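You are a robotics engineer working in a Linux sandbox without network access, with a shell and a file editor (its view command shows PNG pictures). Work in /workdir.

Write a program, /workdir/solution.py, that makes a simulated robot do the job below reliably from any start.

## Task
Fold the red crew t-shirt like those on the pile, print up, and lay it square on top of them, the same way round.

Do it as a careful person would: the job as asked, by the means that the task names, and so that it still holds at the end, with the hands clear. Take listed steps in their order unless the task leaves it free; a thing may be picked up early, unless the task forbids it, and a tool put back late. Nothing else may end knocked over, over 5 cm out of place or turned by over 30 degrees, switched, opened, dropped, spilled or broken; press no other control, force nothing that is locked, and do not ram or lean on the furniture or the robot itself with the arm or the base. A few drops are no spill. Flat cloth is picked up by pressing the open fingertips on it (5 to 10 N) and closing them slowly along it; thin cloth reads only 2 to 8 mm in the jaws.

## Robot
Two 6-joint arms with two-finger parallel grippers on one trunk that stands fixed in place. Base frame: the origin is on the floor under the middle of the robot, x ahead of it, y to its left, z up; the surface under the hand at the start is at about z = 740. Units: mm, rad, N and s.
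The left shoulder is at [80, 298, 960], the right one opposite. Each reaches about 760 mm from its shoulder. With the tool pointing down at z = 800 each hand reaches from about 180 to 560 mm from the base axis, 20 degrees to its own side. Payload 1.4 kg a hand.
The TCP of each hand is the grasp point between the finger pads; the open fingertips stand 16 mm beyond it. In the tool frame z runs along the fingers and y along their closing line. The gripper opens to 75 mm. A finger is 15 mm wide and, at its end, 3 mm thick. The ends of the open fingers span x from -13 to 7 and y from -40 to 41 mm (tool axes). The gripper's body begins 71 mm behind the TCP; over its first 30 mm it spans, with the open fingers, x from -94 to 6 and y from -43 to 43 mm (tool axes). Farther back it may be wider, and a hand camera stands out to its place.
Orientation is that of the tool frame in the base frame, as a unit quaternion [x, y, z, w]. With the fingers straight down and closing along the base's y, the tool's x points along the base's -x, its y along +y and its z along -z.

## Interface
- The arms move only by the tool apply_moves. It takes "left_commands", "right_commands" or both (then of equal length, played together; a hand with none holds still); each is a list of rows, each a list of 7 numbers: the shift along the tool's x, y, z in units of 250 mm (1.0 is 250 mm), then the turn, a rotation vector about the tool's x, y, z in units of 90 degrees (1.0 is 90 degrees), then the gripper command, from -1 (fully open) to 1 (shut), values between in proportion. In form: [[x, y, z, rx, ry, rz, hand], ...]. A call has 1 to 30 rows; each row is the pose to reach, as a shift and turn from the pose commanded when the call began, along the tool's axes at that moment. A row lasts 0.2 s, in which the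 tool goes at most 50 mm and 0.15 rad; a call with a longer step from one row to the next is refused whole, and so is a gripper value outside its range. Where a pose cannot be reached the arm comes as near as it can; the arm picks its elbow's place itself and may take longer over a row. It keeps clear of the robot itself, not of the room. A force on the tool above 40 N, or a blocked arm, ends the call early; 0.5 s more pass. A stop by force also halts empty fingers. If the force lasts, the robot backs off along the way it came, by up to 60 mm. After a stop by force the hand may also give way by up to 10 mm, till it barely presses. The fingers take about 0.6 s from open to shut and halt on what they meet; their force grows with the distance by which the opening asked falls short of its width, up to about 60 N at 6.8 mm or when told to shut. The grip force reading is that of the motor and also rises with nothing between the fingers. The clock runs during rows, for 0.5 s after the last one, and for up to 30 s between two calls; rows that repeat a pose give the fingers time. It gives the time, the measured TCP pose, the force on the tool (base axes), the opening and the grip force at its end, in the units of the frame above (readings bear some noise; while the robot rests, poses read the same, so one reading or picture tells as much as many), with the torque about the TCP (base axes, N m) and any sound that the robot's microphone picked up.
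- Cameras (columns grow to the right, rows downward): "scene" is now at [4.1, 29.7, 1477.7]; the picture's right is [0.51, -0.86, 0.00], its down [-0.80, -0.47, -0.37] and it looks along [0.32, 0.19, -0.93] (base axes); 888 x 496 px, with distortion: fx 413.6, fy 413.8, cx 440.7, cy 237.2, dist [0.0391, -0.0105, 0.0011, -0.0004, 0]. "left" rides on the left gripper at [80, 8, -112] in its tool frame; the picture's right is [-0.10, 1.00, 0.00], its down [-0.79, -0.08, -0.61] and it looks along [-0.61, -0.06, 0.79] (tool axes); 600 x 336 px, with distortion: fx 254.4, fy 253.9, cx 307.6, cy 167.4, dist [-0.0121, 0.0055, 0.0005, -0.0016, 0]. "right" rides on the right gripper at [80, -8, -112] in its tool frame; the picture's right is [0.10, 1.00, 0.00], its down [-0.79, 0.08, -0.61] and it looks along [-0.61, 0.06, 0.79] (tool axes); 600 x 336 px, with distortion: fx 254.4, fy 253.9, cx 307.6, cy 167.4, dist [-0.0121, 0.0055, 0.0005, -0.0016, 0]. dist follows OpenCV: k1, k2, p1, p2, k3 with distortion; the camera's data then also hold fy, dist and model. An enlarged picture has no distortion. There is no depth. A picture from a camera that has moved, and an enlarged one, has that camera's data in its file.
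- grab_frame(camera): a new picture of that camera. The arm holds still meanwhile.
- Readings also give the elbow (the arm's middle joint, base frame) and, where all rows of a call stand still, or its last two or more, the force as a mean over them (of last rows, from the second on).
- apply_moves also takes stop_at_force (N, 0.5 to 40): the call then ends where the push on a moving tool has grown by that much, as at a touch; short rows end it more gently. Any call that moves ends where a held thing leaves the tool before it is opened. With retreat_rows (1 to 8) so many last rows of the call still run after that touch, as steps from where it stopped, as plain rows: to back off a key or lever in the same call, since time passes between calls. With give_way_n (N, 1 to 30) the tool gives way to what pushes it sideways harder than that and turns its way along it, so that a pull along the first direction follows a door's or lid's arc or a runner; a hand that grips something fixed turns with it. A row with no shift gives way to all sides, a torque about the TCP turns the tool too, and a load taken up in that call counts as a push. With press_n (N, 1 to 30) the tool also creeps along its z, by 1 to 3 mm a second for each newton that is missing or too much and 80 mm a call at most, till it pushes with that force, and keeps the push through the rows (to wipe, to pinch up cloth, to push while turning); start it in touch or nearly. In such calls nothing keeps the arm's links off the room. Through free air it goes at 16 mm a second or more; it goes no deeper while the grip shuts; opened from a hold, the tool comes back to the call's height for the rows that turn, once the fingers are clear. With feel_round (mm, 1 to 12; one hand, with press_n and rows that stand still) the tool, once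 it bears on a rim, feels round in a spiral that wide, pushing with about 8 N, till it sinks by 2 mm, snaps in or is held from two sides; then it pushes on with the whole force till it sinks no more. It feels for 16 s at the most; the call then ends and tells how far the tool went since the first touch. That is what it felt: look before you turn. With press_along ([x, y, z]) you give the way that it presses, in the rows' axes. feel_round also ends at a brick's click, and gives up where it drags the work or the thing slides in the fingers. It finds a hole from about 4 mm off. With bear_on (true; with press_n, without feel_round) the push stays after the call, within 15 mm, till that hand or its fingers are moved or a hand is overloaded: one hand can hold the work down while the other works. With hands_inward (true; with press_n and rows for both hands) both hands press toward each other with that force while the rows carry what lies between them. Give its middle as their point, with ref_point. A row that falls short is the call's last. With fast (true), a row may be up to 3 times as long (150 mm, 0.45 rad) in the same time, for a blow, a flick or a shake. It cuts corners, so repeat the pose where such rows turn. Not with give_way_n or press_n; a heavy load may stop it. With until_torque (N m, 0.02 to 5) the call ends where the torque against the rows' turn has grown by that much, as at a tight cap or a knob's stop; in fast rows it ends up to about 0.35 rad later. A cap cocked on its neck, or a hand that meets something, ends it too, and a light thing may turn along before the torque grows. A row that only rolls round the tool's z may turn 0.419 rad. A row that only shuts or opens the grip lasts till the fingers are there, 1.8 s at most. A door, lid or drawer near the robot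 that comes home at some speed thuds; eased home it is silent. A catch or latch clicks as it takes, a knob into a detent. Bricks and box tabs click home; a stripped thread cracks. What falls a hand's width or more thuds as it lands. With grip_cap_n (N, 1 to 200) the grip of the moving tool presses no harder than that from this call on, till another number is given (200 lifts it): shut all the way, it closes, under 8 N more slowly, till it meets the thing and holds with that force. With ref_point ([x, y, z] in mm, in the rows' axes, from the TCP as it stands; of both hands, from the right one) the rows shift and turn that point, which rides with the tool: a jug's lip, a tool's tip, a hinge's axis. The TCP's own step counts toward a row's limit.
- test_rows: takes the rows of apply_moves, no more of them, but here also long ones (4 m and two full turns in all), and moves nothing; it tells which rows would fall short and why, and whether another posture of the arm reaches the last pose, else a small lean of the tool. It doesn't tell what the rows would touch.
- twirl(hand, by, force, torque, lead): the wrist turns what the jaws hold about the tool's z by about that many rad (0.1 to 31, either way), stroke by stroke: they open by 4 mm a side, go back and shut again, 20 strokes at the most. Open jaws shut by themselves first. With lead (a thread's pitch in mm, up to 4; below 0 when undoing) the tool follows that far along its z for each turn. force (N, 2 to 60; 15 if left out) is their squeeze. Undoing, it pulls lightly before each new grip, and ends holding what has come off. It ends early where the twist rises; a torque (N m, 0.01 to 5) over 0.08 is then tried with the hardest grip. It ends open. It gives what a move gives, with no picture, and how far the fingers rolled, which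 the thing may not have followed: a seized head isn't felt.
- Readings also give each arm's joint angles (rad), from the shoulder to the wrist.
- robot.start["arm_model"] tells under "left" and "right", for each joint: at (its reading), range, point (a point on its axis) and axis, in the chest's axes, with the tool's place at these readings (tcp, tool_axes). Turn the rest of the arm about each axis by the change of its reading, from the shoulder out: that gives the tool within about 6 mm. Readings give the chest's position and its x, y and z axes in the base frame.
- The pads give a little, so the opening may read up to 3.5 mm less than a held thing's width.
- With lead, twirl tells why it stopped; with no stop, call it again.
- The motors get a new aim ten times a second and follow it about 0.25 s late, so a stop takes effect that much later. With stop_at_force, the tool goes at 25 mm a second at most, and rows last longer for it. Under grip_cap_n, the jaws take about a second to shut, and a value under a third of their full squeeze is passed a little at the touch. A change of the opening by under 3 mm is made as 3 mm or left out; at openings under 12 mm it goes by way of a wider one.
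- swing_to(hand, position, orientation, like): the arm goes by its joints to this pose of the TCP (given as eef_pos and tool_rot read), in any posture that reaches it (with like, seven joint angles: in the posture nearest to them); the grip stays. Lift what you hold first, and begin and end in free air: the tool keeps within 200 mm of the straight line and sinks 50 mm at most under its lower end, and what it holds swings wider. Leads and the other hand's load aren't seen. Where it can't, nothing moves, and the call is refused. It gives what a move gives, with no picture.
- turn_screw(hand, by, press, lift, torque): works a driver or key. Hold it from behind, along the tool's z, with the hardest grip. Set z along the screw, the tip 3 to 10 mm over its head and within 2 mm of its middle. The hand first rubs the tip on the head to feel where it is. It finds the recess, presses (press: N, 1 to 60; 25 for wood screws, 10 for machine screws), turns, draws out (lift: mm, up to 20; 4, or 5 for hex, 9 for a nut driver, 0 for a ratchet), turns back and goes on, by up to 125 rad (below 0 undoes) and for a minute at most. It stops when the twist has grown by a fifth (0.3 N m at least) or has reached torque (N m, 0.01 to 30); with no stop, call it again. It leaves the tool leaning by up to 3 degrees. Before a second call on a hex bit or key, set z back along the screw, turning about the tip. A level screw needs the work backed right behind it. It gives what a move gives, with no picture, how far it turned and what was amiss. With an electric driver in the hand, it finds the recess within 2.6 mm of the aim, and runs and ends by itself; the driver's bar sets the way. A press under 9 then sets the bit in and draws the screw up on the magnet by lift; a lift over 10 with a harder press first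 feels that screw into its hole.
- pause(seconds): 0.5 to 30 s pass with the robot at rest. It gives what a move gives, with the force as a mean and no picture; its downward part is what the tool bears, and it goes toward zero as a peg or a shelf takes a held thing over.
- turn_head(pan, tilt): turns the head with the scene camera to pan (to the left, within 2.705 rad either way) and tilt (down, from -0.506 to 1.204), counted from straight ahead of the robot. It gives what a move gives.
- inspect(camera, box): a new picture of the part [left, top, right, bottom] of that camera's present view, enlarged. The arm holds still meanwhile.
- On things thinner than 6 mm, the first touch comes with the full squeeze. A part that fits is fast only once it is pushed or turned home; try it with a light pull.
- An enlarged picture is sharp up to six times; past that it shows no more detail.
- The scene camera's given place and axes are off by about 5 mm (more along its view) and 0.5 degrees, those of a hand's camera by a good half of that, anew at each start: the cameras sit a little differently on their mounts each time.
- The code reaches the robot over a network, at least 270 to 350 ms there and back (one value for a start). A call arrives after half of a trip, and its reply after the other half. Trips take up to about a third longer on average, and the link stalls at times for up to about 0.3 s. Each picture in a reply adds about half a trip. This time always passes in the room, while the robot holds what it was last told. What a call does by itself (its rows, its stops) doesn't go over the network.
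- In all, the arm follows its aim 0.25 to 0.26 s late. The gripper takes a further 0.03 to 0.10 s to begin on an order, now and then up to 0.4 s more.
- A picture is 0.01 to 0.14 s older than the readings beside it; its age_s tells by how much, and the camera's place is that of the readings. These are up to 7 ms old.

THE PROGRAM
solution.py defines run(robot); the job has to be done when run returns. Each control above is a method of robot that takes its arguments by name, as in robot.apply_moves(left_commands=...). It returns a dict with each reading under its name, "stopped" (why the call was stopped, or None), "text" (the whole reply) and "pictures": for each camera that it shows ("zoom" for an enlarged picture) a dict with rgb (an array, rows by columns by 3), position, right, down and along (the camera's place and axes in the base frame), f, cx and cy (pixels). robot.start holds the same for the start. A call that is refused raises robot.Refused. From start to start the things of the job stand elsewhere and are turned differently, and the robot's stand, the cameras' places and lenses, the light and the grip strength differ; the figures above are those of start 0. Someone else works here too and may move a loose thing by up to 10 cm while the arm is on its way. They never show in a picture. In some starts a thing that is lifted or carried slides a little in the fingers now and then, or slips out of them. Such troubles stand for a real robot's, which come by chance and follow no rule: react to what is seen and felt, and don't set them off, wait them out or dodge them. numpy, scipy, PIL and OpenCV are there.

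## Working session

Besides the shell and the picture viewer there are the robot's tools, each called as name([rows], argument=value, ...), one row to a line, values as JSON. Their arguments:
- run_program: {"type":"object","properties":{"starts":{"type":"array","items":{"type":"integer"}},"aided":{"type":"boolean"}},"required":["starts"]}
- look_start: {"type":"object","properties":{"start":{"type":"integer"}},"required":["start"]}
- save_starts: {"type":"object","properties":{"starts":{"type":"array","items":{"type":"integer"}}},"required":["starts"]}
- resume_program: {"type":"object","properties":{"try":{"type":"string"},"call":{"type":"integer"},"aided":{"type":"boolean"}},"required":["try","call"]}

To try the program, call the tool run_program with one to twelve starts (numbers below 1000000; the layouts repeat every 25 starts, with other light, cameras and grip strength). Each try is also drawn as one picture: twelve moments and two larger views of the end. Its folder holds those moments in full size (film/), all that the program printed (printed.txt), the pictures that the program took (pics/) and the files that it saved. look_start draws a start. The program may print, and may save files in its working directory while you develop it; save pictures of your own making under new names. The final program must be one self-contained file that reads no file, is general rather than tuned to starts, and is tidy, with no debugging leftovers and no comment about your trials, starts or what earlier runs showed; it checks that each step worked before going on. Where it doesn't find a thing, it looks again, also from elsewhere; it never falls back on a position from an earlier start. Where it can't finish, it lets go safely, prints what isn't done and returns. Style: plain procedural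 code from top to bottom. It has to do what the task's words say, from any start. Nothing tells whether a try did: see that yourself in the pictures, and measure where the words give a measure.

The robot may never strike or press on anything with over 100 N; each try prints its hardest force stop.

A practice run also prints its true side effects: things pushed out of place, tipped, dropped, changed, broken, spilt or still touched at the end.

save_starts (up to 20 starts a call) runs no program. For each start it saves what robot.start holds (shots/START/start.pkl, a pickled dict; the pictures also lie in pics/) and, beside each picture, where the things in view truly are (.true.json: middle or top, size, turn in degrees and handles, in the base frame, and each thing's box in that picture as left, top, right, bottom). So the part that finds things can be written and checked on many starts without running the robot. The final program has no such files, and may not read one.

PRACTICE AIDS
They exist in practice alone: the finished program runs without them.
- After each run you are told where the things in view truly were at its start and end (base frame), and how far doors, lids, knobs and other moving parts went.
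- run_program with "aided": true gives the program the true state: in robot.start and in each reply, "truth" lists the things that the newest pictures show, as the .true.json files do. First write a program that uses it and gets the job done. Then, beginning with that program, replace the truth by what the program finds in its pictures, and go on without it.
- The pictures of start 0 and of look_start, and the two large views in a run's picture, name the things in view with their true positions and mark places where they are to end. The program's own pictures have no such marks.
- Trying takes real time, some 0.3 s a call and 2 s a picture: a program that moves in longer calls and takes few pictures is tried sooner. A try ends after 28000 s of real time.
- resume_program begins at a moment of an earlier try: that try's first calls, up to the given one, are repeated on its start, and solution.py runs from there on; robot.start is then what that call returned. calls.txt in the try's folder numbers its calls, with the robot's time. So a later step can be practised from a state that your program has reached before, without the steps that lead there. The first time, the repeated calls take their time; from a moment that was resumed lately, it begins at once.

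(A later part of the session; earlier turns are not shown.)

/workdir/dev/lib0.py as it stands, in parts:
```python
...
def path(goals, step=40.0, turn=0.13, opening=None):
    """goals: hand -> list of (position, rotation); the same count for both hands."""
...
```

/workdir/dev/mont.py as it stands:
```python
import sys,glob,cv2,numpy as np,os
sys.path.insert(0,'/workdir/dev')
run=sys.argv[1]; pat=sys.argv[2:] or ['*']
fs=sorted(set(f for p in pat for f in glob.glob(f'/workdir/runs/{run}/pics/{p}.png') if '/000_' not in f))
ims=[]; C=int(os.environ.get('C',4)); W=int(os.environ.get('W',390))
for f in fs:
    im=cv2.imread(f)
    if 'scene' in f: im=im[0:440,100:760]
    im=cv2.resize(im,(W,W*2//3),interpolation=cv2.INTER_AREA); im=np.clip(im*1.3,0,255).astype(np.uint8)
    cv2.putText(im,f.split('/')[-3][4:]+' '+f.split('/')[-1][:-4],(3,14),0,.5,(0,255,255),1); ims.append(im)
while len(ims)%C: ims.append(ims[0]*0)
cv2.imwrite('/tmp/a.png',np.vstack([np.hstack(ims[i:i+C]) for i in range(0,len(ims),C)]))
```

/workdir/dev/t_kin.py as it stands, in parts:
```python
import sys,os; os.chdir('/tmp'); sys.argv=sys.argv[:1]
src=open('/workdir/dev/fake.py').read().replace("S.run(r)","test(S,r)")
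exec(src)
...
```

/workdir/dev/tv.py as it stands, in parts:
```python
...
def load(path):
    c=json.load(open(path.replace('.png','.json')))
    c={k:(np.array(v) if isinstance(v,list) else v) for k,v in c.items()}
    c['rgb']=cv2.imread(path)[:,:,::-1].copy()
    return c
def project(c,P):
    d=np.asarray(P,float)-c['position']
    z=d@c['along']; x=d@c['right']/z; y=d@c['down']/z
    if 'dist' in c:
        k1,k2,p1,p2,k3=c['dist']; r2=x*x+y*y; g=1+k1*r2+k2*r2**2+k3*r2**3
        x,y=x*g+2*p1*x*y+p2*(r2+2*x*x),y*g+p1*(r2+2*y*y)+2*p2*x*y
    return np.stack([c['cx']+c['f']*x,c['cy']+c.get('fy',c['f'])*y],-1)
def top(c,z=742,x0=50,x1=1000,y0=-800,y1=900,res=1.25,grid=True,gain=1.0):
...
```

```bash
cd /workdir; cat runs/006_start3/log.txt; ls runs/006_start3 runs/006_start3/pics runs/006_start3/film; C=4 W=450 python3 dev/mont.py 006_start3 '*scene' '*zoom'
```

```text
{'close': (0.5, 0.0), 'span': 640}
[3s/3] carry | l (121,560,999) e(1,0,-1) F(-1,-5,-3) w75.0 g0 | r (120,-560,1000) e(-0,0,-0) F(-2,4,-2) w75.0 g0
   truth {centre: [444, 7, 757], top_z: 803, own_corners: [[208, 130, 742], [327, -228, 742], [566, -170, 766], [463, 189, 753]], lies_open: 0.45, neck: [620, 27, 742]}
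pile ((8.130154266023315), ([ 375.27, -485.91]), ([0.95, 0.3 ]), (133.6521739130435), (163.5), ([0.95, 0.31]))
pinch {'left': (([289., 216.]), 6, (6, 0)), 'right': (([ 351., -219.]), 6, (6, 0))}
[8s/10] carry | l (285,216,889) e(-4,-0,-1) F(3,-2,0) w56.0 g0 | r (348,-217,892) e(-3,2,2) F(-4,-2,-0) w56.0 g0
[10s/11] hover | l (289,217,819) e(-0,1,4) F(0,-0,2) w56.0 g0 | r (353,-217,816) e(3,3,1) F(-1,0,2) w56.0 g0
[14s/89] closed | l (296,204,757) e(7,-13,14) F(-3,-0,11) w3.4 g50 | r (355,-205,762) e(5,14,18) F(0,2,12) w7.1 g27
[19s/174] carry | l (698,210,1215) e(-2,-1,-10) F(1,-1,0) w3.1 g50 | r (696,-206,1201) e(-4,5,-5) F(-5,0,-4) w6.9 g27
   truth {centre: [719, 25, 1055], top_z: 1258, own_corners: [[654, 169, 1006], [674, -221, 1154], [691, -194, 853], [721, 233, 965]], lies_open: 0.13, neck: [733, 91, 811]}
[24s/280] carry | l (236,206,777) e(0,-6,2) F(-1,-1,2) w3.1 g50 | r (259,-210,776) e(5,2,0) F(-2,-1,2) w6.9 g26
[27s/328] released | l (243,204,832) e(-5,-1,-1) F(-0,-0,-1) w30.1 g0 | r (261,-210,832) e(-1,-2,-2) F(-1,0,-1) w30.0 g0
[31s/336] carry | l (123,562,1000) e(3,2,0) F(-1,-4,-3) w30.1 g0 | r (122,-558,998) e(2,2,-2) F(1,-2,1) w30.0 g0
   truth {centre: [395, 11, 750], top_z: 790, own_corners: [[294, 185, 742], [232, -242, 743], [532, -220, 741], [501, 220, 741]], lies_open: 0.65, neck: [668, 45, 742]}
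shoulder left 150.0
shoulder right 161.0
pinch {'left': (([612., 178.]), 4, (4, 22)), 'right': (([ 644., -100.]), 4, (4, 34))}
[35s/343] carry | l (606,179,894) e(-6,1,4) F(-4,1,-0) w36.1 g0 | r (642,-102,899) e(-2,-1,9) F(-10,-3,-1) w35.8 g0
[37s/344] hover | l (606,177,818) e(-6,-1,3) F(0,0,-0) w36.1 g0 | r (640,-104,818) e(-4,-4,3) F(-4,-2,1) w35.8 g0
[41s/372] closed | l (607,174,756) e(0,-5,9) F(2,-0,1) w2.8 g31 | r (642,-104,758) e(4,-2,10) F(-6,-2,2) w2.0 g51
[47s/435] carry | l (287,159,1466) e(-3,-3,-4) F(1,-0,3) w2.1 g50 | r (295,-112,1469) e(5,-10,-1) F(0,-0,-3) w2.0 g50
   truth {centre: [296, 39, 1191], top_z: 1501, own_corners: [[304, 169, 851], [315, -130, 832], [350, -137, 1269], [316, 146, 1253]], lies_open: 08, neck: [323, 38, 1460]}
[51s/473] carry | l (650,159,1126) e(-10,-3,-4) F(-2,-0,-1) w2.0 g50 | r (659,-105,1128) e(-1,-3,-2) F(7,3,3) w2.0 g50
   truth {centre: [563, 36, 883], top_z: 1140, own_corners: [[352, 196, 742], [315, -156, 743], [670, -177, 915], [658, 146, 900]], lies_open: 0.43, neck: [701, 40, 1089]}
[54s/502] released | l (621,167,1166) e(-3,-3,-0) F(-2,-0,-2) w30.0 g0 | r (660,-105,1128) e(-0,-3,-2) F(1,1,0) w2.0 g51
[58s/535] carry | l (118,558,1001) e(-2,-2,1) F(-0,-2,-3) w30.0 g0 | r (660,-105,1128) e(-0,-3,-2) F(-0,1,-1) w2.0 g50
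   truth {centre: [574, -20, 828], top_z: 1131, own_corners: [[381, 194, 742], [315, -155, 742], [641, -169, 915], [683, 69, 741]], lies_open: 0.41, neck: [702, -95, 984]}
hem [ 314. -160.] [ 290. -110.  289.  -72.  289.  -30.]
pinch {'left': (([309., -72.]), 15, (15, 0))}
[62s/575] carry | l (310,-69,893) e(1,3,3) F(-5,7,-2) w35.8 g0 | r (660,-105,1128) e(-0,-3,-2) F(0,1,1) w2.0 g50
[63s/586] hover | l (309,-71,820) e(0,1,5) F(4,-5,-1) w35.8 g0 | r (660,-105,1128) e(-0,-3,-2) F(2,1,1) w2.0 g50
[67s/615] closed | l (309,-73,760) e(1,-3,15) F(0,0,6) w2.0 g50 | r (660,-105,1128) e(-0,-3,-2) F(0,-0,-1) w2.0 g49
[72s/661] carry | l (667,404,1254) e(-3,-5,-6) F(6,-0,3) w2.0 g50 | r (670,-227,1246) e(-0,4,-14) F(-8,1,-7) w2.0 g50
   truth {centre: [697, 57, 1046], top_z: 1269, own_corners: [[698, 374, 929], [669, 403, 1134], [631, -130, 1049], [789, -63, 792]], lies_open: 0.21, neck: [692, -205, 1113]}
[77s/707] carry | l (248,405,770) e(3,-4,2) F(2,1,-1) w2.0 g50 | r (252,-232,775) e(7,-1,7) F(1,-0,1) w1.8 g50
[81s/737] released | l (244,404,828) e(-3,-2,-0) F(3,0,-1) w30.0 g0 | r (250,-233,833) e(-2,-2,5) F(-0,0,-1) w29.8 g0
[86s/741] carry | l (119,557,998) e(-1,-3,-2) F(-0,-4,-4) w30.0 g0 | r (120,-561,1004) e(-0,-1,4) F(-0,4,-3) w29.8 g0
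   truth {centre: [446, 51, 747], top_z: 779, own_corners: [[593, 381, 742], [352, 402, 742], [388, -126, 741], [725, -75, 749]], lies_open: 0.76, neck: [397, -230, 742]}
second top 159.0 length 484.0 near 149.0 hem flap 64.0
pinch {'right': (([ 531., -198.]), 94, (94, 0)), 'left': (([517., 377.]), 94, (94, 0))}
[91s/747] carry | l (515,382,895) e(-2,5,5) F(-2,0,1) w35.8 g0 | r (527,-201,897) e(-5,-3,7) F(5,2,1) w35.8 g0
[93s/749] hover | l (517,384,819) e(-0,6,4) F(0,0,0) w35.8 g0 | r (529,-199,820) e(-2,-1,5) F(-3,-2,0) w35.8 g0
[97s/772] closed | l (517,382,755) e(3,5,10) F(-1,0,2) w0.0 g29 | r (529,-197,758) e(1,2,12) F(-1,-1,2) w2.8 g49
[100s/801] carry | l (282,367,998) e(3,5,4) F(2,-0,1) w0.0 g29 | r (292,-214,995) e(-1,-1,0) F(3,0,1) w2.8 g50
   truth {centre: [357, -3, 785], top_z: 990, own_corners: [[601, 233, 742], [379, 361, 742], [383, -137, 741], [335, -194, 779]], lies_open: 0.5, neck: [284, -257, 856]}
[104s/829] carry | l (510,381,778) e(-4,5,8) F(-7,-2,1) w0.0 g29 | r (524,-198,774) e(-4,0,4) F(-4,-0,1) w2.8 g50
[106s/844] released | l (509,380,830) e(-5,4,0) F(-4,-1,-1) w30.0 g0 | r (524,-197,829) e(-3,2,-1) F(3,1,-1) w29.8 g0
[112s/848] carry | l (117,565,1002) e(-3,5,2) F(0,-4,-3) w30.0 g0 | r (118,-560,998) e(-2,0,-2) F(-0,4,-3) w29.8 g0
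   truth {centre: [385, -3, 753], top_z: 800, own_corners: [[600, 234, 742], [379, 360, 742], [386, -135, 741], [364, -193, 743]], lies_open: 0.57, neck: [401, -261, 742]}
waist 288.0 130.0
pinch {'left': (([623., 112.]), -37, (-37, 30)), 'right': (([241.,  59.]), -20, (-20, 14))}
[116s/852] carry | l (625,112,900) e(1,1,10) F(-10,4,-3) w44.0 g0 | r (282,58,895) e(2,-0,5) F(-2,-4,-0) w43.8 g0
[118s/854] hover | l (628,110,822) e(5,-2,7) F(10,-4,-1) w44.0 g0 | r (240,56,823) e(-1,-3,8) F(-1,-1,1) w43.8 g0
[127s/904] closed | l (623,111,754) e(6,-3,7) F(-1,-1,-0) w0.1 g0 | r (237,57,763) e(-3,1,18) F(-1,-2,6) w4.1 g10
turn 4
   EXTRA stopped in row 4 (left hand): the arm was blocked (arm near the other arm); the commanded pose is now the measured one {}
[128s/916] carry | l (618,115,768) e(0,0,0) F(-0,0,-0) w0.1 g0 | r (238,55,774) e(0,0,0) F(1,2,-0) w3.9 g9
   truth {centre: [383, -3, 753], top_z: 797, own_corners: [[596, 237, 742], [367, 352, 742], [386, -135, 741], [358, -191, 743]], lies_open: 0.56, neck: [390, -257, 742]}
[138s/999] carry | l (487,-294,1163) e(-1,0,-1) F(-8,9,-2) w0.1 g0 | r (630,-651,1147) e(2,3,-17) F(-9,6,-6) w3.4 g7
   truth {centre: [635, -578, 880], top_z: 1148, own_corners: [[549, -390, 780], [641, -628, 807], [645, -650, 886], [604, -436, 741]], lies_open: 0.17, neck: [709, -646, 743]}
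   EXTRA None {'left hand out of reach, approached as far as the arm can': 'row 13 (row 13: the arm would meet the other arm; short by 5.0 mm and 0.0 rad)'}
[142s/1036] carry | l (261,-384,898) e(0,0,0) F(-3,8,0) w0.1 g0 | r (398,-746,894) e(77,28,80) F(5,-5,1) w3.2 g5
[146s/1057] released | l (251,-354,937) e(-1,1,-6) F(3,-7,-1) w30.1 g0 | r (394,-739,956) e(74,33,82) F(-2,3,0) w30.2 g0
[152s/1061] carry | l (120,559,997) e(-0,-1,-3) F(0,-2,-2) w30.1 g0 | r (154,-546,1035) e(34,14,35) F(1,-2,2) w30.2 g0
   truth {centre: [576, -606, 770], top_z: 822, own_corners: [[552, -400, 781], [603, -636, 745], [582, -686, 759], [605, -440, 741]], lies_open: 0.26, neck: [708, -648, 741]}
runs/006_start3:
calls.txt
film
film.png
log.txt
pics
printed.txt
solution.py

runs/006_start3/film:
00_0s.png
01_11s.png
02_26s.png
03_37s.png
04_51s.png
05_63s.png
06_78s.png
07_91s.png
08_106s.png
09_127s.png
10_139s.png
11_152s.png

runs/006_start3/pics:
000_left.json
000_left.png
000_right.json
000_right.png
000_scene.json
000_scene.png
003_scene.json
003_scene.png
004_zoom.json
004_zoom.png
007_left.json
007_left.png
008_right.json
008_right.png
013_scene.json
013_scene.png
020_zoom.json
020_zoom.png
024_left.json
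024_left.png
025_right.json
025_right.png
029_scene.json
029_scene.png
031_scene.json
031_scene.png
036_zoom.json
036_zoom.png
040_left.json
040_left.png
044_scene.json
044_scene.png
052_zoom.json
052_zoom.png
056_right.json
056_right.png
057_left.json
057_left.png
061_scene.json
061_scene.png
067_zoom.json
067_zoom.png
071_left.json
071_left.png
072_right.json
072_right.png
076_scene.json
076_scene.png
080_scene.json
080_scene.png
086_zoom.json
086_zoom.png
```

View /tmp/a.png

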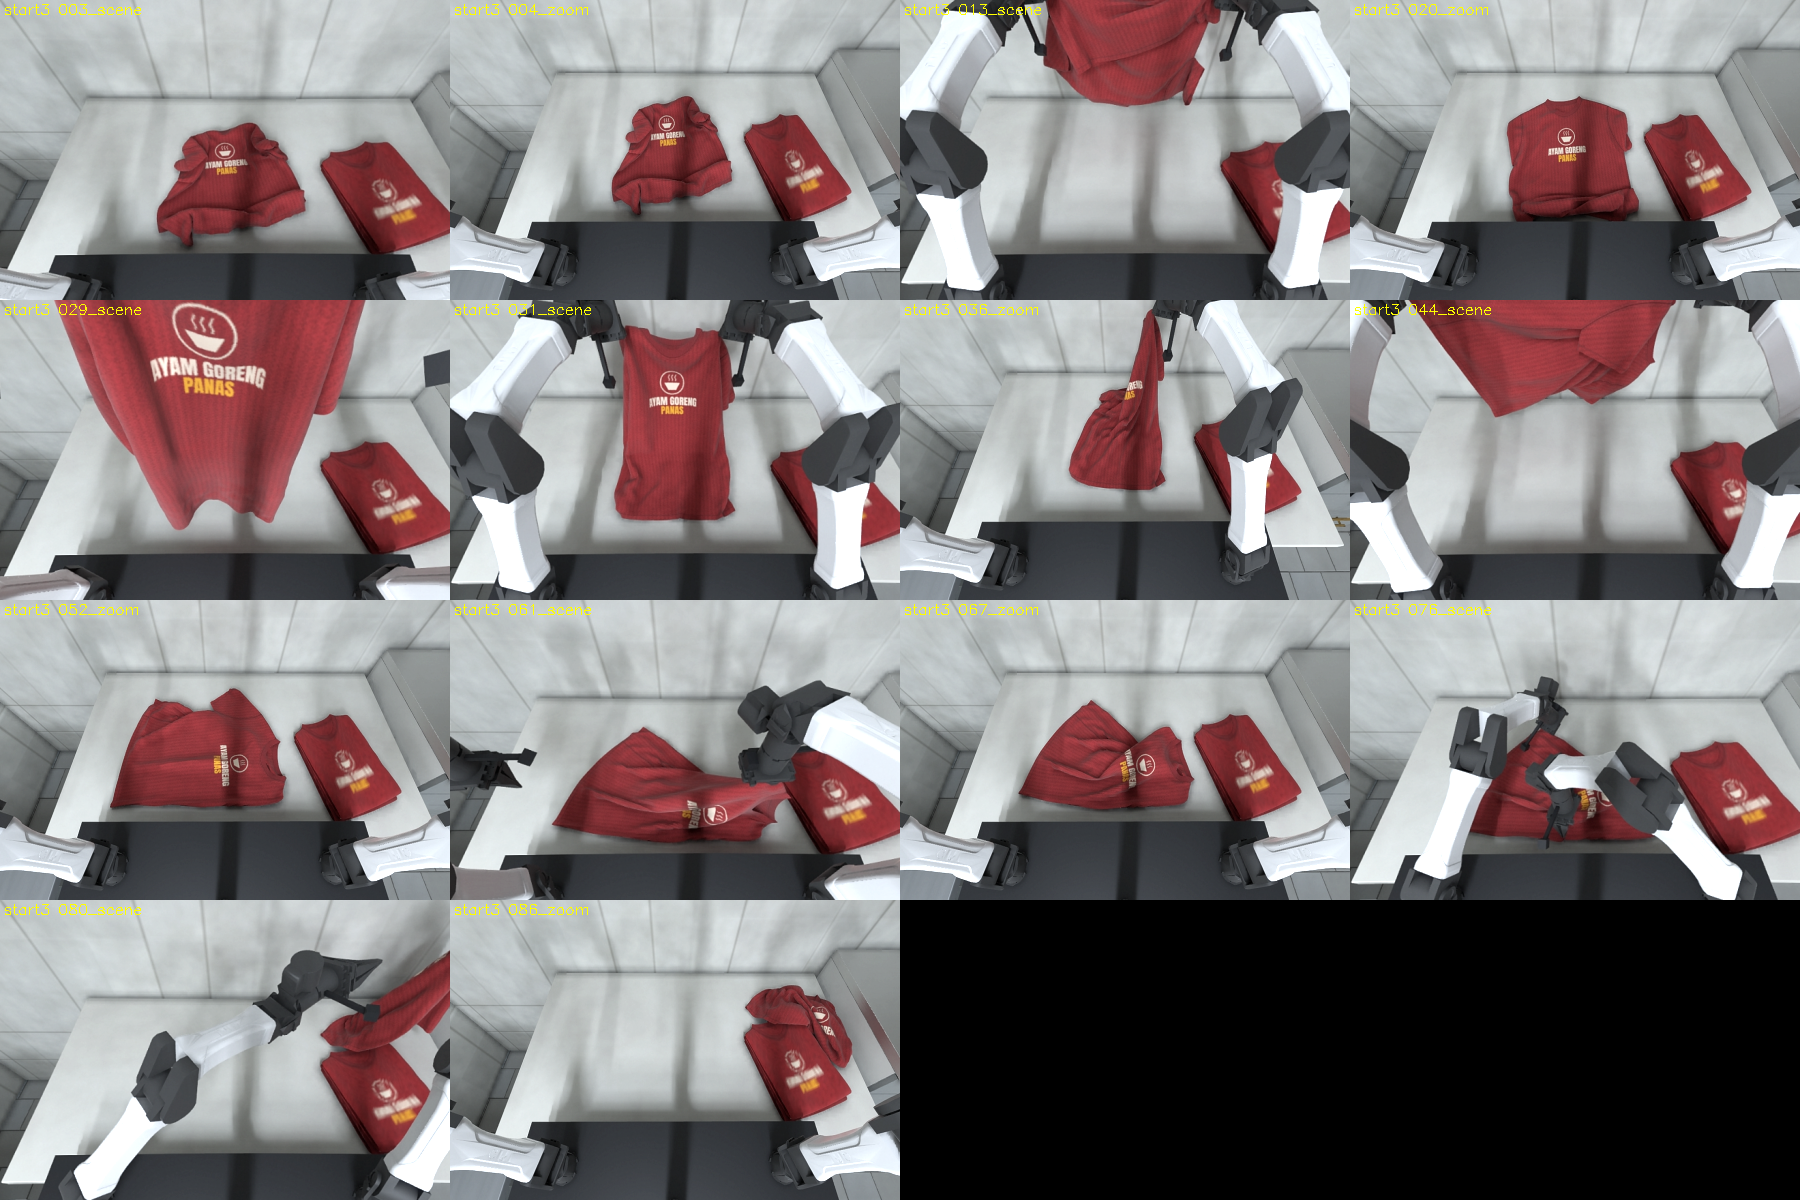

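```bash
cd /workdir; for s in 1 4 5 18 13 7; do echo == $s; grep -E "pinch|closed|hem|shoulder|second|EXTRA|span" runs/006_start$s/log.txt | cut -c1-200; done; C=5 W=380 python3 dev/mont.py '006_start[1457]' '02*zoom' '03*zoom' '03*scene' '04*scene' '05*zoom'; cp /tmp/a.png /tmp/b.png;  C=4 W=450 python3 dev/mont.py '006_start*' '02*zoom' '019*zoom'
```

```text
== 1
{'close': (0.0,), 'span': 640}
pinch {'left': (([333., 226.]), 3, (3, 0)), 'right': (([ 381., -215.]), 3, (3, 0))}
[18s/155] closed | l (337,219,756) e(6,-7,13) F(0,-1,8) w3.8 g16 | r (386,-203,764) e(6,13,20) F(0,1,10) w4.3 g58
shoulder left 157.0
shoulder right 166.0
pinch {'left': (([640., 174.]), 3, (3, 28)), 'right': (([ 666., -105.]), 3, (3, 40))}
[49s/455] closed | l (641,171,765) e(7,-4,17) F(-6,1,4) w3.1 g39 | r (662,-102,762) e(3,6,14) F(0,-0,0) w0.0 g43
hem [224.  76.] [210. 126. 238. 164. 314. 206.]
pinch {'left': (([258., 164.]), 15, (15, 6))}
[74s/623] closed | l (256,157,757) e(-1,-7,14) F(1,1,11) w3.4 g48 | r (657,-99,1138) e(-3,3,8) F(2,1,0) w0.0 g43
    second_side(robot, pile, *find_shirt(photo(robot), pile))
  File "solution.py", line 452, in second_side
== 4
{'close': (0.5, 0.0), 'span': 640}
pinch {'left': (([288., 359.]), 1, (1, 0)), 'right': (([310., -84.]), 1, (1, 0))}
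[15s/83] closed | l (292,346,757) e(4,-13,14) F(-1,-2,14) w3.6 g58 | r (315,-67,764) e(6,18,20) F(-1,0,11) w5.6 g58
shoulder left 146.0
shoulder right 163.0
pinch {'left': (([608., 251.]), 6, (6, 18)), 'right': (([652., -26.]), 6, (18, 42))}
[51s/452] closed | l (613,249,758) e(10,-2,11) F(-1,0,2) w2.5 g54 | r (645,-26,756) e(-1,4,8) F(-1,0,-1) w0.0 g0
hem [234. 140.] [254. 190. 285. 228. 269. 270.]
pinch {'left': (([305., 228.]), 15, (15, 0))}
[81s/683] closed | l (309,222,761) e(5,-6,18) F(0,1,13) w8.3 g7 | r (656,-36,1136) e(-4,-0,6) F(-1,-0,-1) w0.0 g0
    second_side(robot, pile, *find_shirt(photo(robot), pile))
  File "solution.py", line 452, in second_side
== 5
{'close': (0.0,), 'span': 640}
pinch {'left': (([327., 247.]), 5, (5, 0)), 'right': (([ 381., -192.]), 5, (5, 0))}
[14s/97] closed | l (332,238,756) e(7,-9,12) F(1,-1,8) w3.0 g56 | r (384,-185,763) e(4,7,19) F(-0,1,8) w4.0 g56
shoulder left 154.0
shoulder right 166.0
pinch {'left': (([624., 204.]), 7, (7, 24)), 'right': (([670., -73.]), 7, (7, 42))}
[46s/427] closed | l (624,199,762) e(6,-5,15) F(-2,0,2) w2.5 g54 | r (673,-65,768) e(9,10,20) F(-2,-2,2) w0.0 g29
hem [250.  68.] [241. 118. 250. 156. 245. 198.]
pinch {'left': (([270., 156.]), 15, (15, 0))}
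[72s/606] closed | l (274,152,757) e(5,-5,14) F(0,2,10) w2.5 g57 | r (656,-83,1134) e(-4,7,4) F(-0,1,-1) w0.0 g28
    second_side(robot, pile, *find_shirt(photo(robot), pile))
  File "solution.py", line 452, in second_side
== 18
{'close': (0.5, 0.0), 'span': 640}
pinch {'left': (([291., 222.]), 5, (5, 0)), 'right': (([ 351., -217.]), 5, (5, 0))}
[15s/71] closed | l (295,209,756) e(5,-13,13) F(1,-0,12) w3.8 g38 | r (355,-204,762) e(6,14,18) F(-2,1,10) w5.3 g36
shoulder left 156.0
shoulder right 166.0
pinch {'left': (([634., 183.]), 5, (5, 26)), 'right': (([667., -95.]), 5, (5, 40))}
[43s/353] closed | l (637,180,767) e(8,-4,19) F(2,-1,4) w2.3 g50 | r (669,-99,758) e(8,-2,9) F(-1,-0,1) w0.0 g46
hem [232. 124.] [278. 174. 342. 212. 342. 254.]
pinch {'left': (([362., 212.]), 15, (15, 0))}
[69s/607] closed | l (367,208,755) e(7,-5,11) F(1,-0,7) w0.0 g46 | r (664,-103,1141) e(4,-1,11) F(0,-1,1) w0.0 g47
    second_side(robot, pile, *find_shirt(photo(robot), pile))
  File "solution.py", line 452, in second_side
== 13
{'close': (0.5, 0.0), 'span': 640}
pinch {'left': (([401., 377.]), -13, (-13, 0)), 'right': (([314., -60.]), -13, (-13, 0))}
[16s/81] closed | l (402,371,756) e(4,-6,13) F(-3,-3,7) w4.8 g40 | r (326,-46,764) e(14,15,20) F(1,2,6) w5.3 g38
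shoulder left 157.0
shoulder right 163.0
pinch {'left': (([622., 221.]), 6, (6, 22)), 'right': (([658., -57.]), 6, (6, 42))}
[43s/353] closed | l (624,220,759) e(8,-2,12) F(2,-1,2) w2.5 g45 | r (654,-54,762) e(3,5,13) F(-2,0,0) w2.2 g54
hem [ 274. -104.] [273. -54. 278. -16. 281.  26.]
pinch {'left': (([298., -16.]), 15, (15, 0))}
[74s/619] closed | l (303,-21,759) e(6,-7,15) F(-1,2,6) w0.0 g30 | r (656,-62,1127) e(-4,3,-3) F(-1,-0,-2) w2.2 g54
second top 21.0 length 230.0 near 94.0 hem flap 133.0
pinch {'right': (([ 533., -233.]), 37, (37, 0)), 'left': (([664., -58.]), 37, None)}
    second_side(robot, pile, *find_shirt(photo(robot), pile))
  File "solution.py", line 461, in second_side
    pinch(robot, {'right': (chest + (top - 20) * up, angle_of(-up)), 'left': (hem, angle_of(-up))})
  File "solution.py", line 204, in pinch
    raise Failed("a place to pinch is out of reach")
<run_path>.Failed: a place to pinch is out of reach
== 7
{'close': (0.5, 0.0), 'span': 640}
pinch {'left': (([316., 190.]), 2, (2, 0)), 'right': (([ 354., -250.]), 2, (2, 0))}
[15s/105] closed | l (318,180,761) e(3,-10,18) F(1,-0,12) w5.0 g59 | r (357,-240,762) e(5,10,19) F(-0,0,12) w4.2 g58
shoulder left 145.0
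shoulder right 161.0
pinch {'left': (([624., 154.]), 2, (2, 26)), 'right': (([ 651., -125.]), 2, (2, 34))}
[42s/461] closed | l (627,152,762) e(8,-4,15) F(1,-0,3) w2.8 g59 | r (651,-125,758) e(6,2,10) F(1,1,1) w2.5 g59
hem [ 298. -144.] [286. -94. 286. -56. 286. -14.]
pinch {'left': (([306., -56.]), 15, (15, 0))}
[69s/707] closed | l (304,-60,761) e(-0,-6,16) F(-1,1,5) w2.0 g53 | r (655,-101,1129) e(-5,1,-1) F(-1,-0,-2) w2.5 g59
second top 156.0 length 474.0 near 135.0 hem flap 0.0
pinch {'right': (([ 533., -230.]), 97, (97, 0)), 'left': (([520., 313.]), 97, (97, 0))}
[100s/871] closed | l (523,310,758) e(7,-3,12) F(-0,1,4) w1.1 g38 | r (531,-228,756) e(2,2,10) F(1,-0,4) w3.1 g51
pinch {'left': (([448.,  61.]), -36, (-36, 0)), 'right': (([262.,  31.]), -19, (-19, 4))}
[130s/1020] closed | l (448,58,759) e(3,-4,13) F(-1,1,4) w2.8 g11 | r (264,34,762) e(3,5,17) F(-0,-1,4) w3.6 g10
```

View /tmp/a.png

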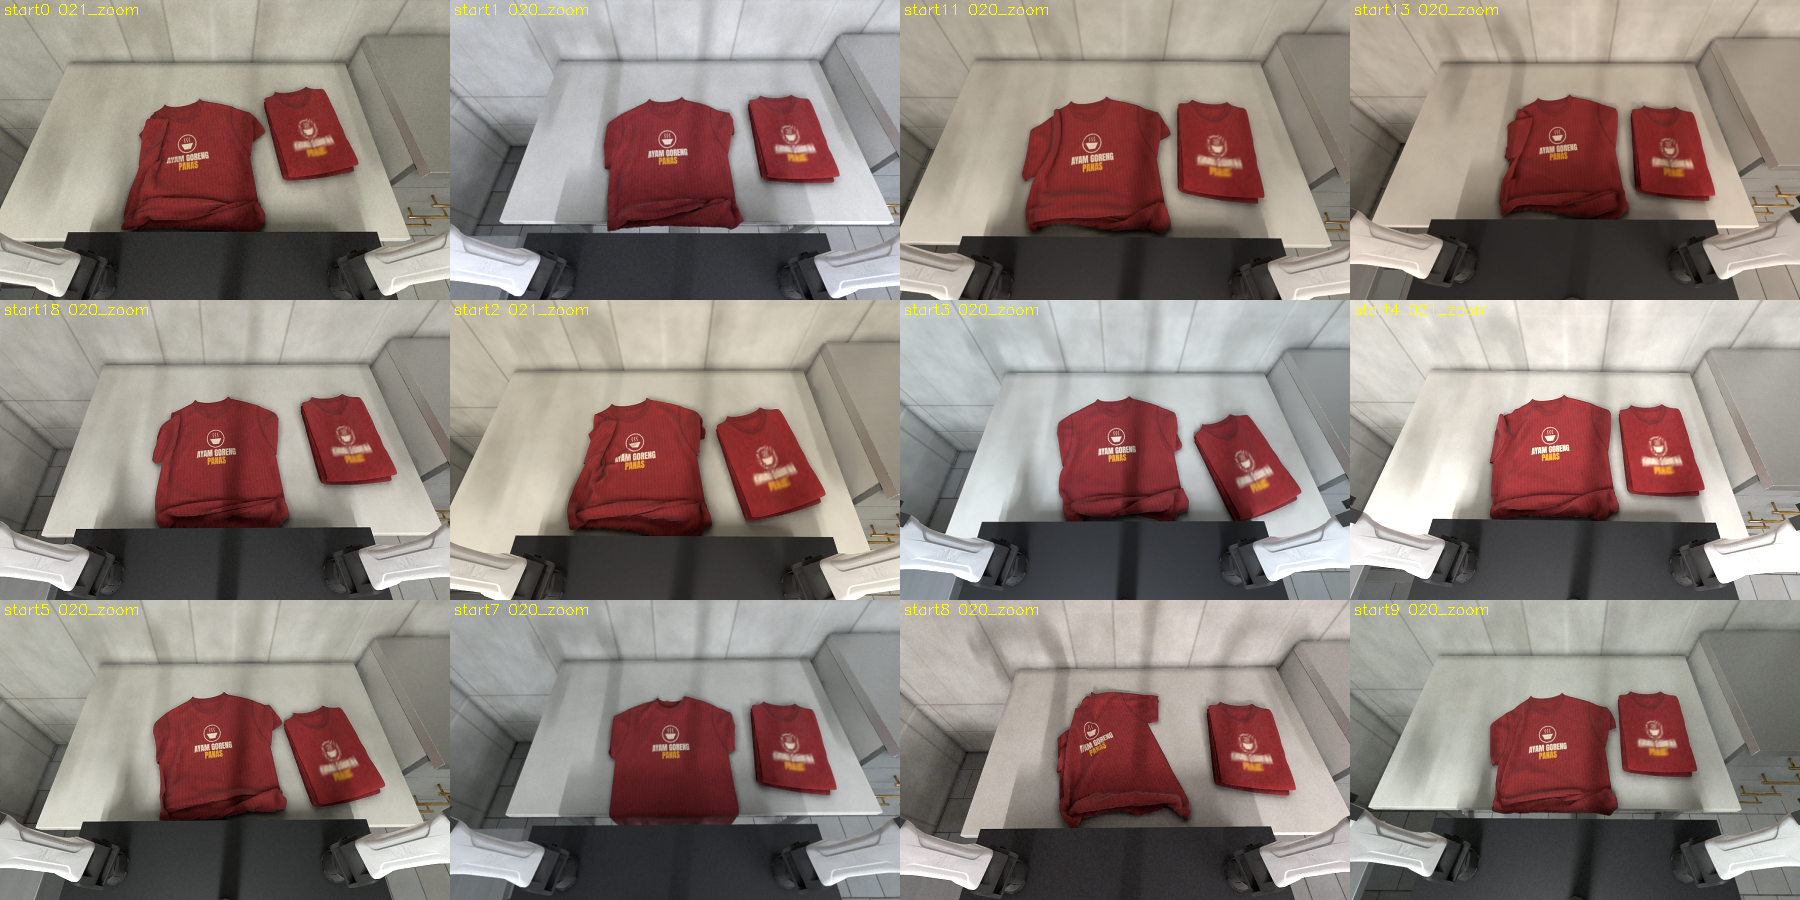

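View /tmp/b.png

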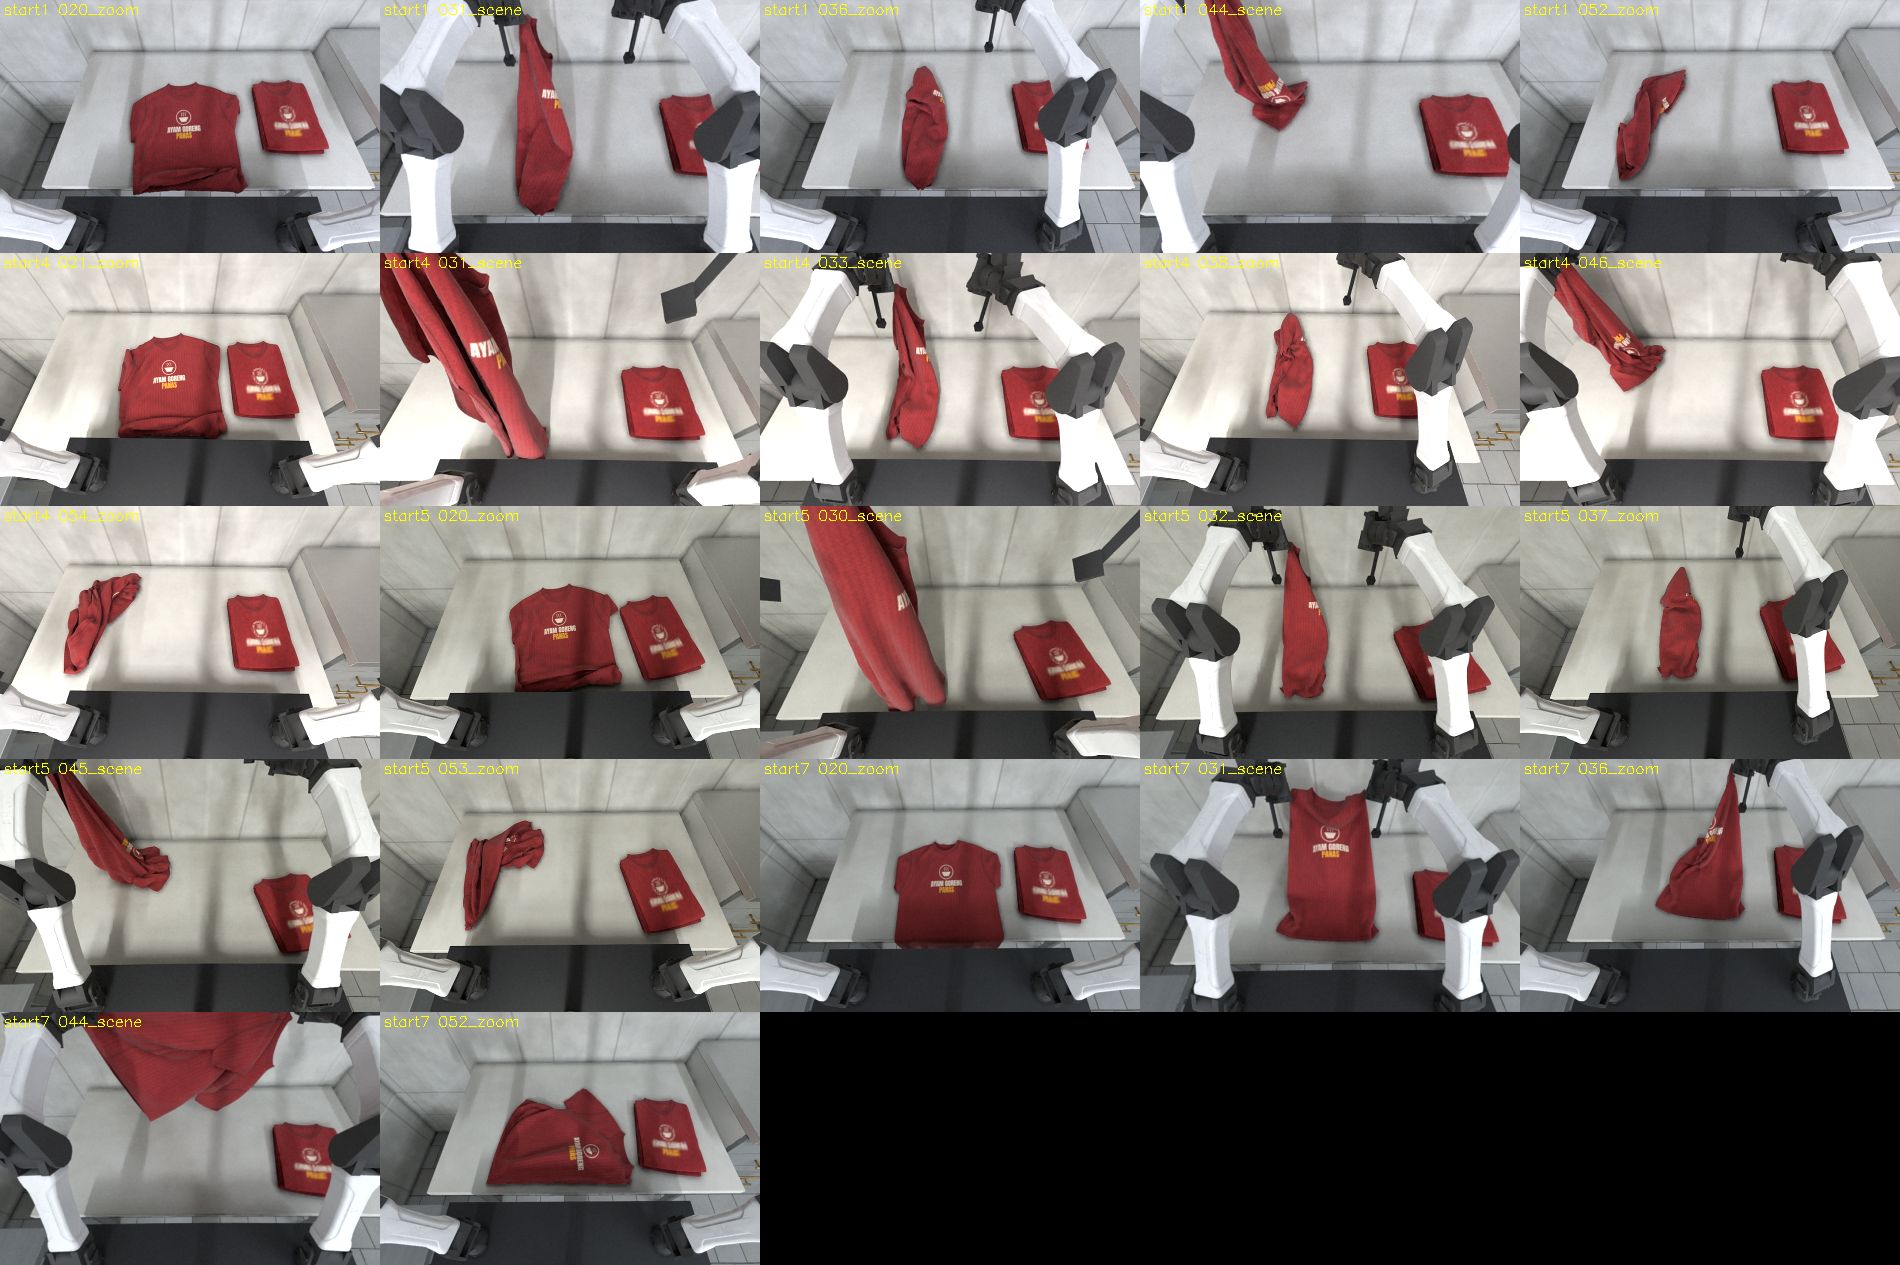

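```bash
cd /workdir; cat > dev/tops.py <<'E'
import sys,glob,cv2,numpy as np,os
sys.path.insert(0,'/workdir/dev')
from tv import *
box=[float(v) for v in os.environ.get('B','130,830,-350,500').split(',')]; res=float(os.environ.get('R',1.4)); C=int(os.environ.get('C',3)); Z=float(os.environ.get('Z',744))
fs=[f for p in sys.argv[1:] for f in sorted(glob.glob(f'/workdir/runs/{p}.png'))]
ims=[]
for f in fs:
    c=load(f); im=top(c,Z,*box,res=res,grid=False); r=im[...,2].astype(float); m=r>1.5*im[...,1]+6
    g=170/np.percentile(r[m],80) if m.any() else 1
    im=top(c,Z,*box,res=res,gain=g); cv2.putText(im,f.split('/')[-3][4:]+' '+f.split('/')[-1][:3],(30,30),0,.55,(255,0,0),2); ims.append(im)
while len(ims)%C: ims.append(ims[0]*0)
cv2.imwrite(os.environ.get('O','/tmp/a.png'),np.vstack([np.hstack(ims[i:i+C]) for i in range(0,len(ims),C)]))
E
python3 dev/tops.py '006_start3/pics/0[256][027]_zoom' '006_start7/pics/0[256][027]_zoom'
python3 - <<'E'
import cv2,numpy as np
ims=[cv2.imread(f'/workdir/runs/006_start{s}/film/{n}') for s,n in [(3,'04_51s.png'),(3,'06_78s.png')]]
print(ims[0].shape)
cv2.imwrite('/tmp/b.png',np.hstack(ims))
E
ls runs/006_start7/film
```

```text
(400, 640, 3)
00_0s.png
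01_11s.png
02_25s.png
03_38s.png
04_48s.png
05_65s.png
06_75s.png
07_94s.png
08_104s.png
09_120s.png
10_141s.png
11_155s.png
```

View /tmp/a.png

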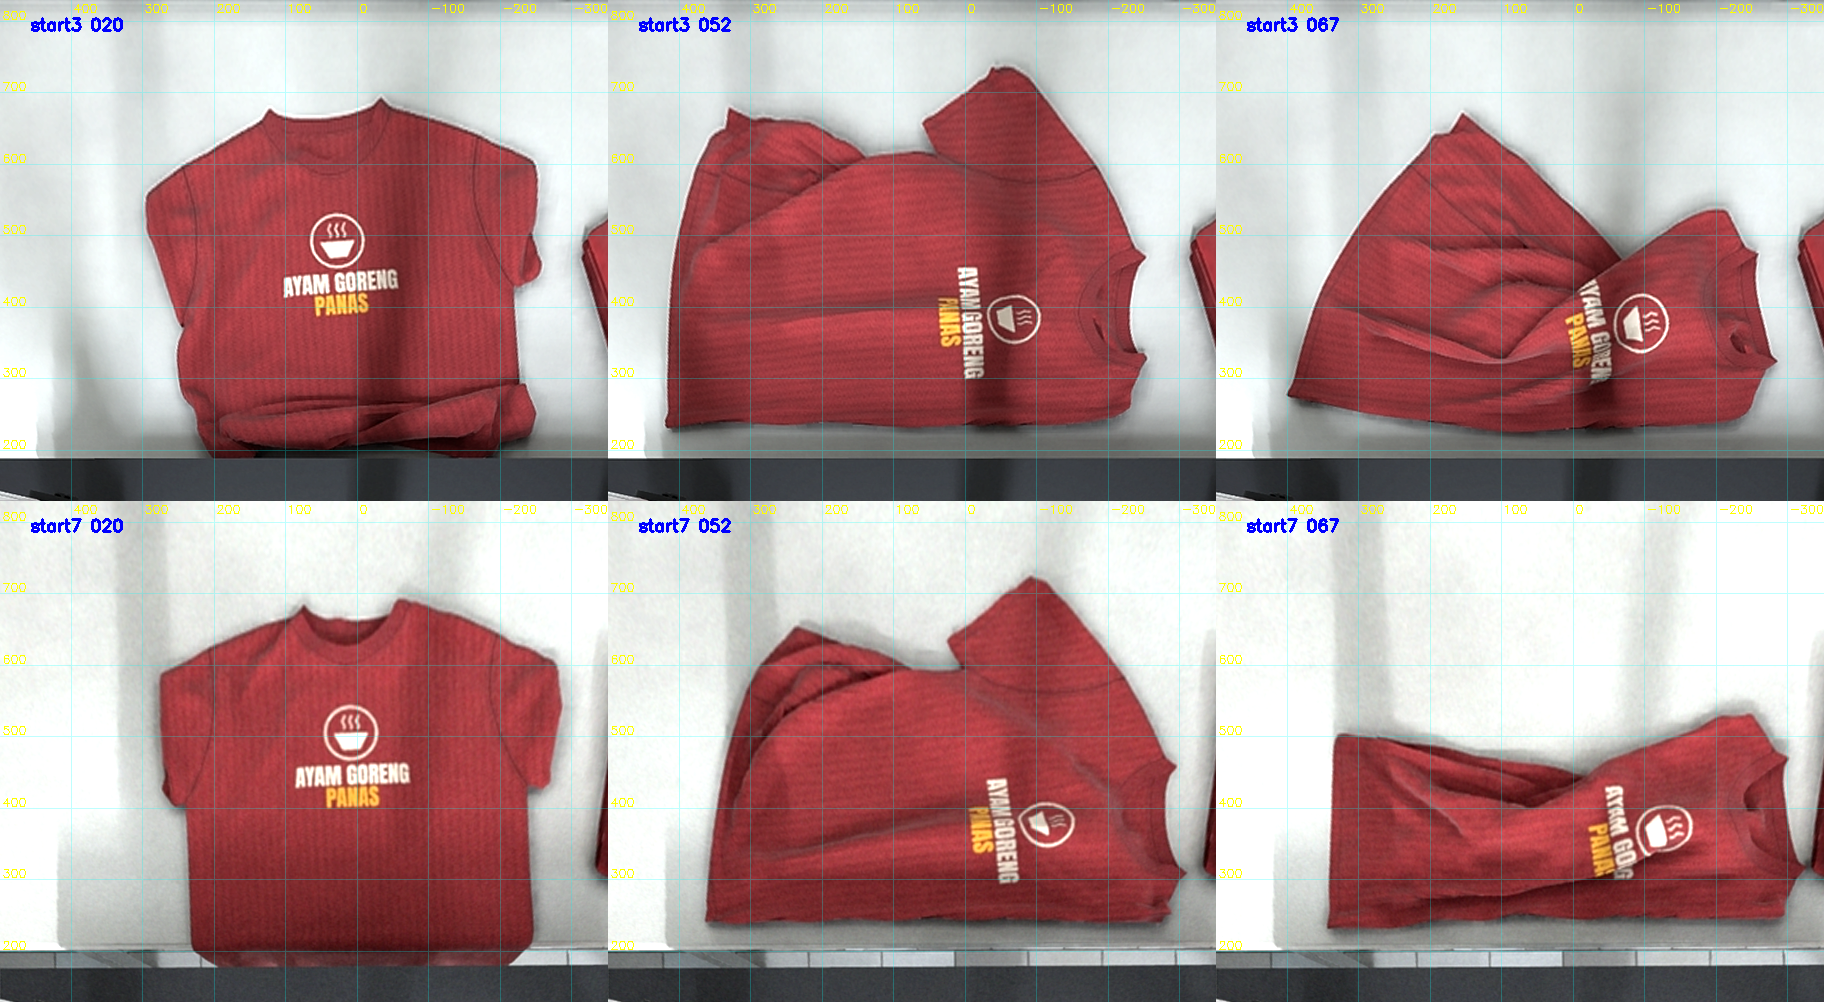

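View /workdir/runs/006_start7/film.png

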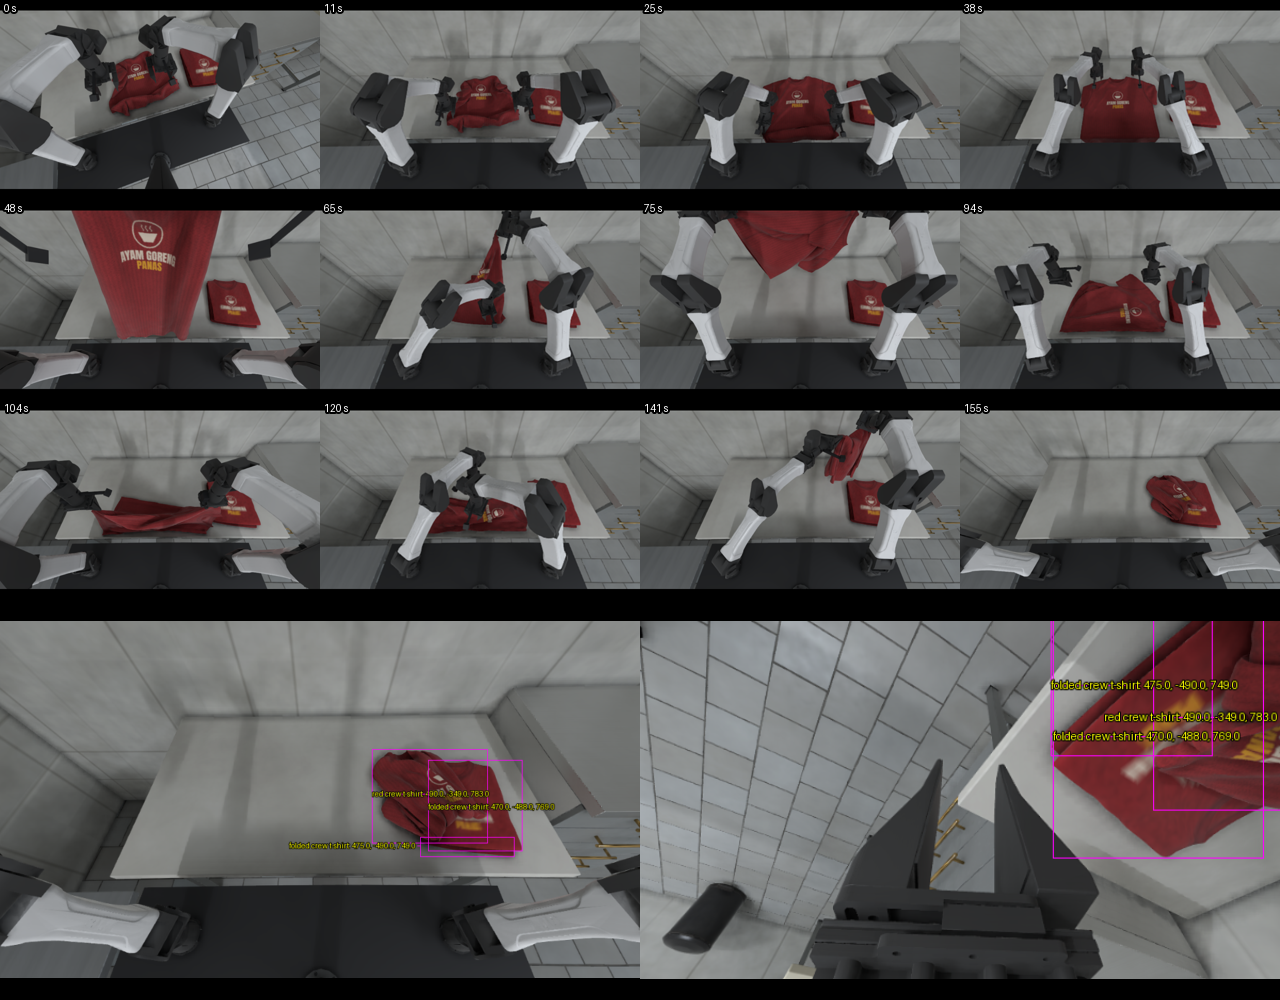

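```bash
cd /workdir; python3 - <<'E'
import cv2,numpy as np,sys,glob
sys.path.insert(0,'dev')
from tv import *
items=[(1,'025_right',(666,-105)),(5,'025_right',(670,-73)),(3,'025_right',(644,-100)),(13,'040_left',(298,-16)),(3,'057_left',(517,377)),(3,'007_left',(289,216)),(7,'007_left',(316,190)),(3,'008_right',(351,-219)),(7,'008_right',(354,-250))]
ims=[]
for s,n,xy in items:
    f=glob.glob(f'runs/006_start{s}/pics/{n}.png') or glob.glob(f'runs/006_start{s}/pics/{n[:2]}*{n[3:]}.png')
    c=load(f[0]); im=np.clip(c['rgb'][:,:,::-1]*1.4,0,255).astype(np.uint8).copy()
    u=project(c,[*xy,742]); cv2.circle(im,tuple(int(v) for v in u),4,(0,255,0),-1)
    cv2.putText(im,f'{s} {n}',(5,20),0,.6,(255,0,0),2); ims.append(im)
cv2.imwrite('/tmp/a.png',np.vstack([np.hstack(ims[i:i+3]) for i in (0,3,6)]))
E
B=150,750,-320,330 R=1.0 O=/tmp/b.png python3 dev/tops.py '006_start[137]/pics/004_zoom'
```

```text
(no output)
```

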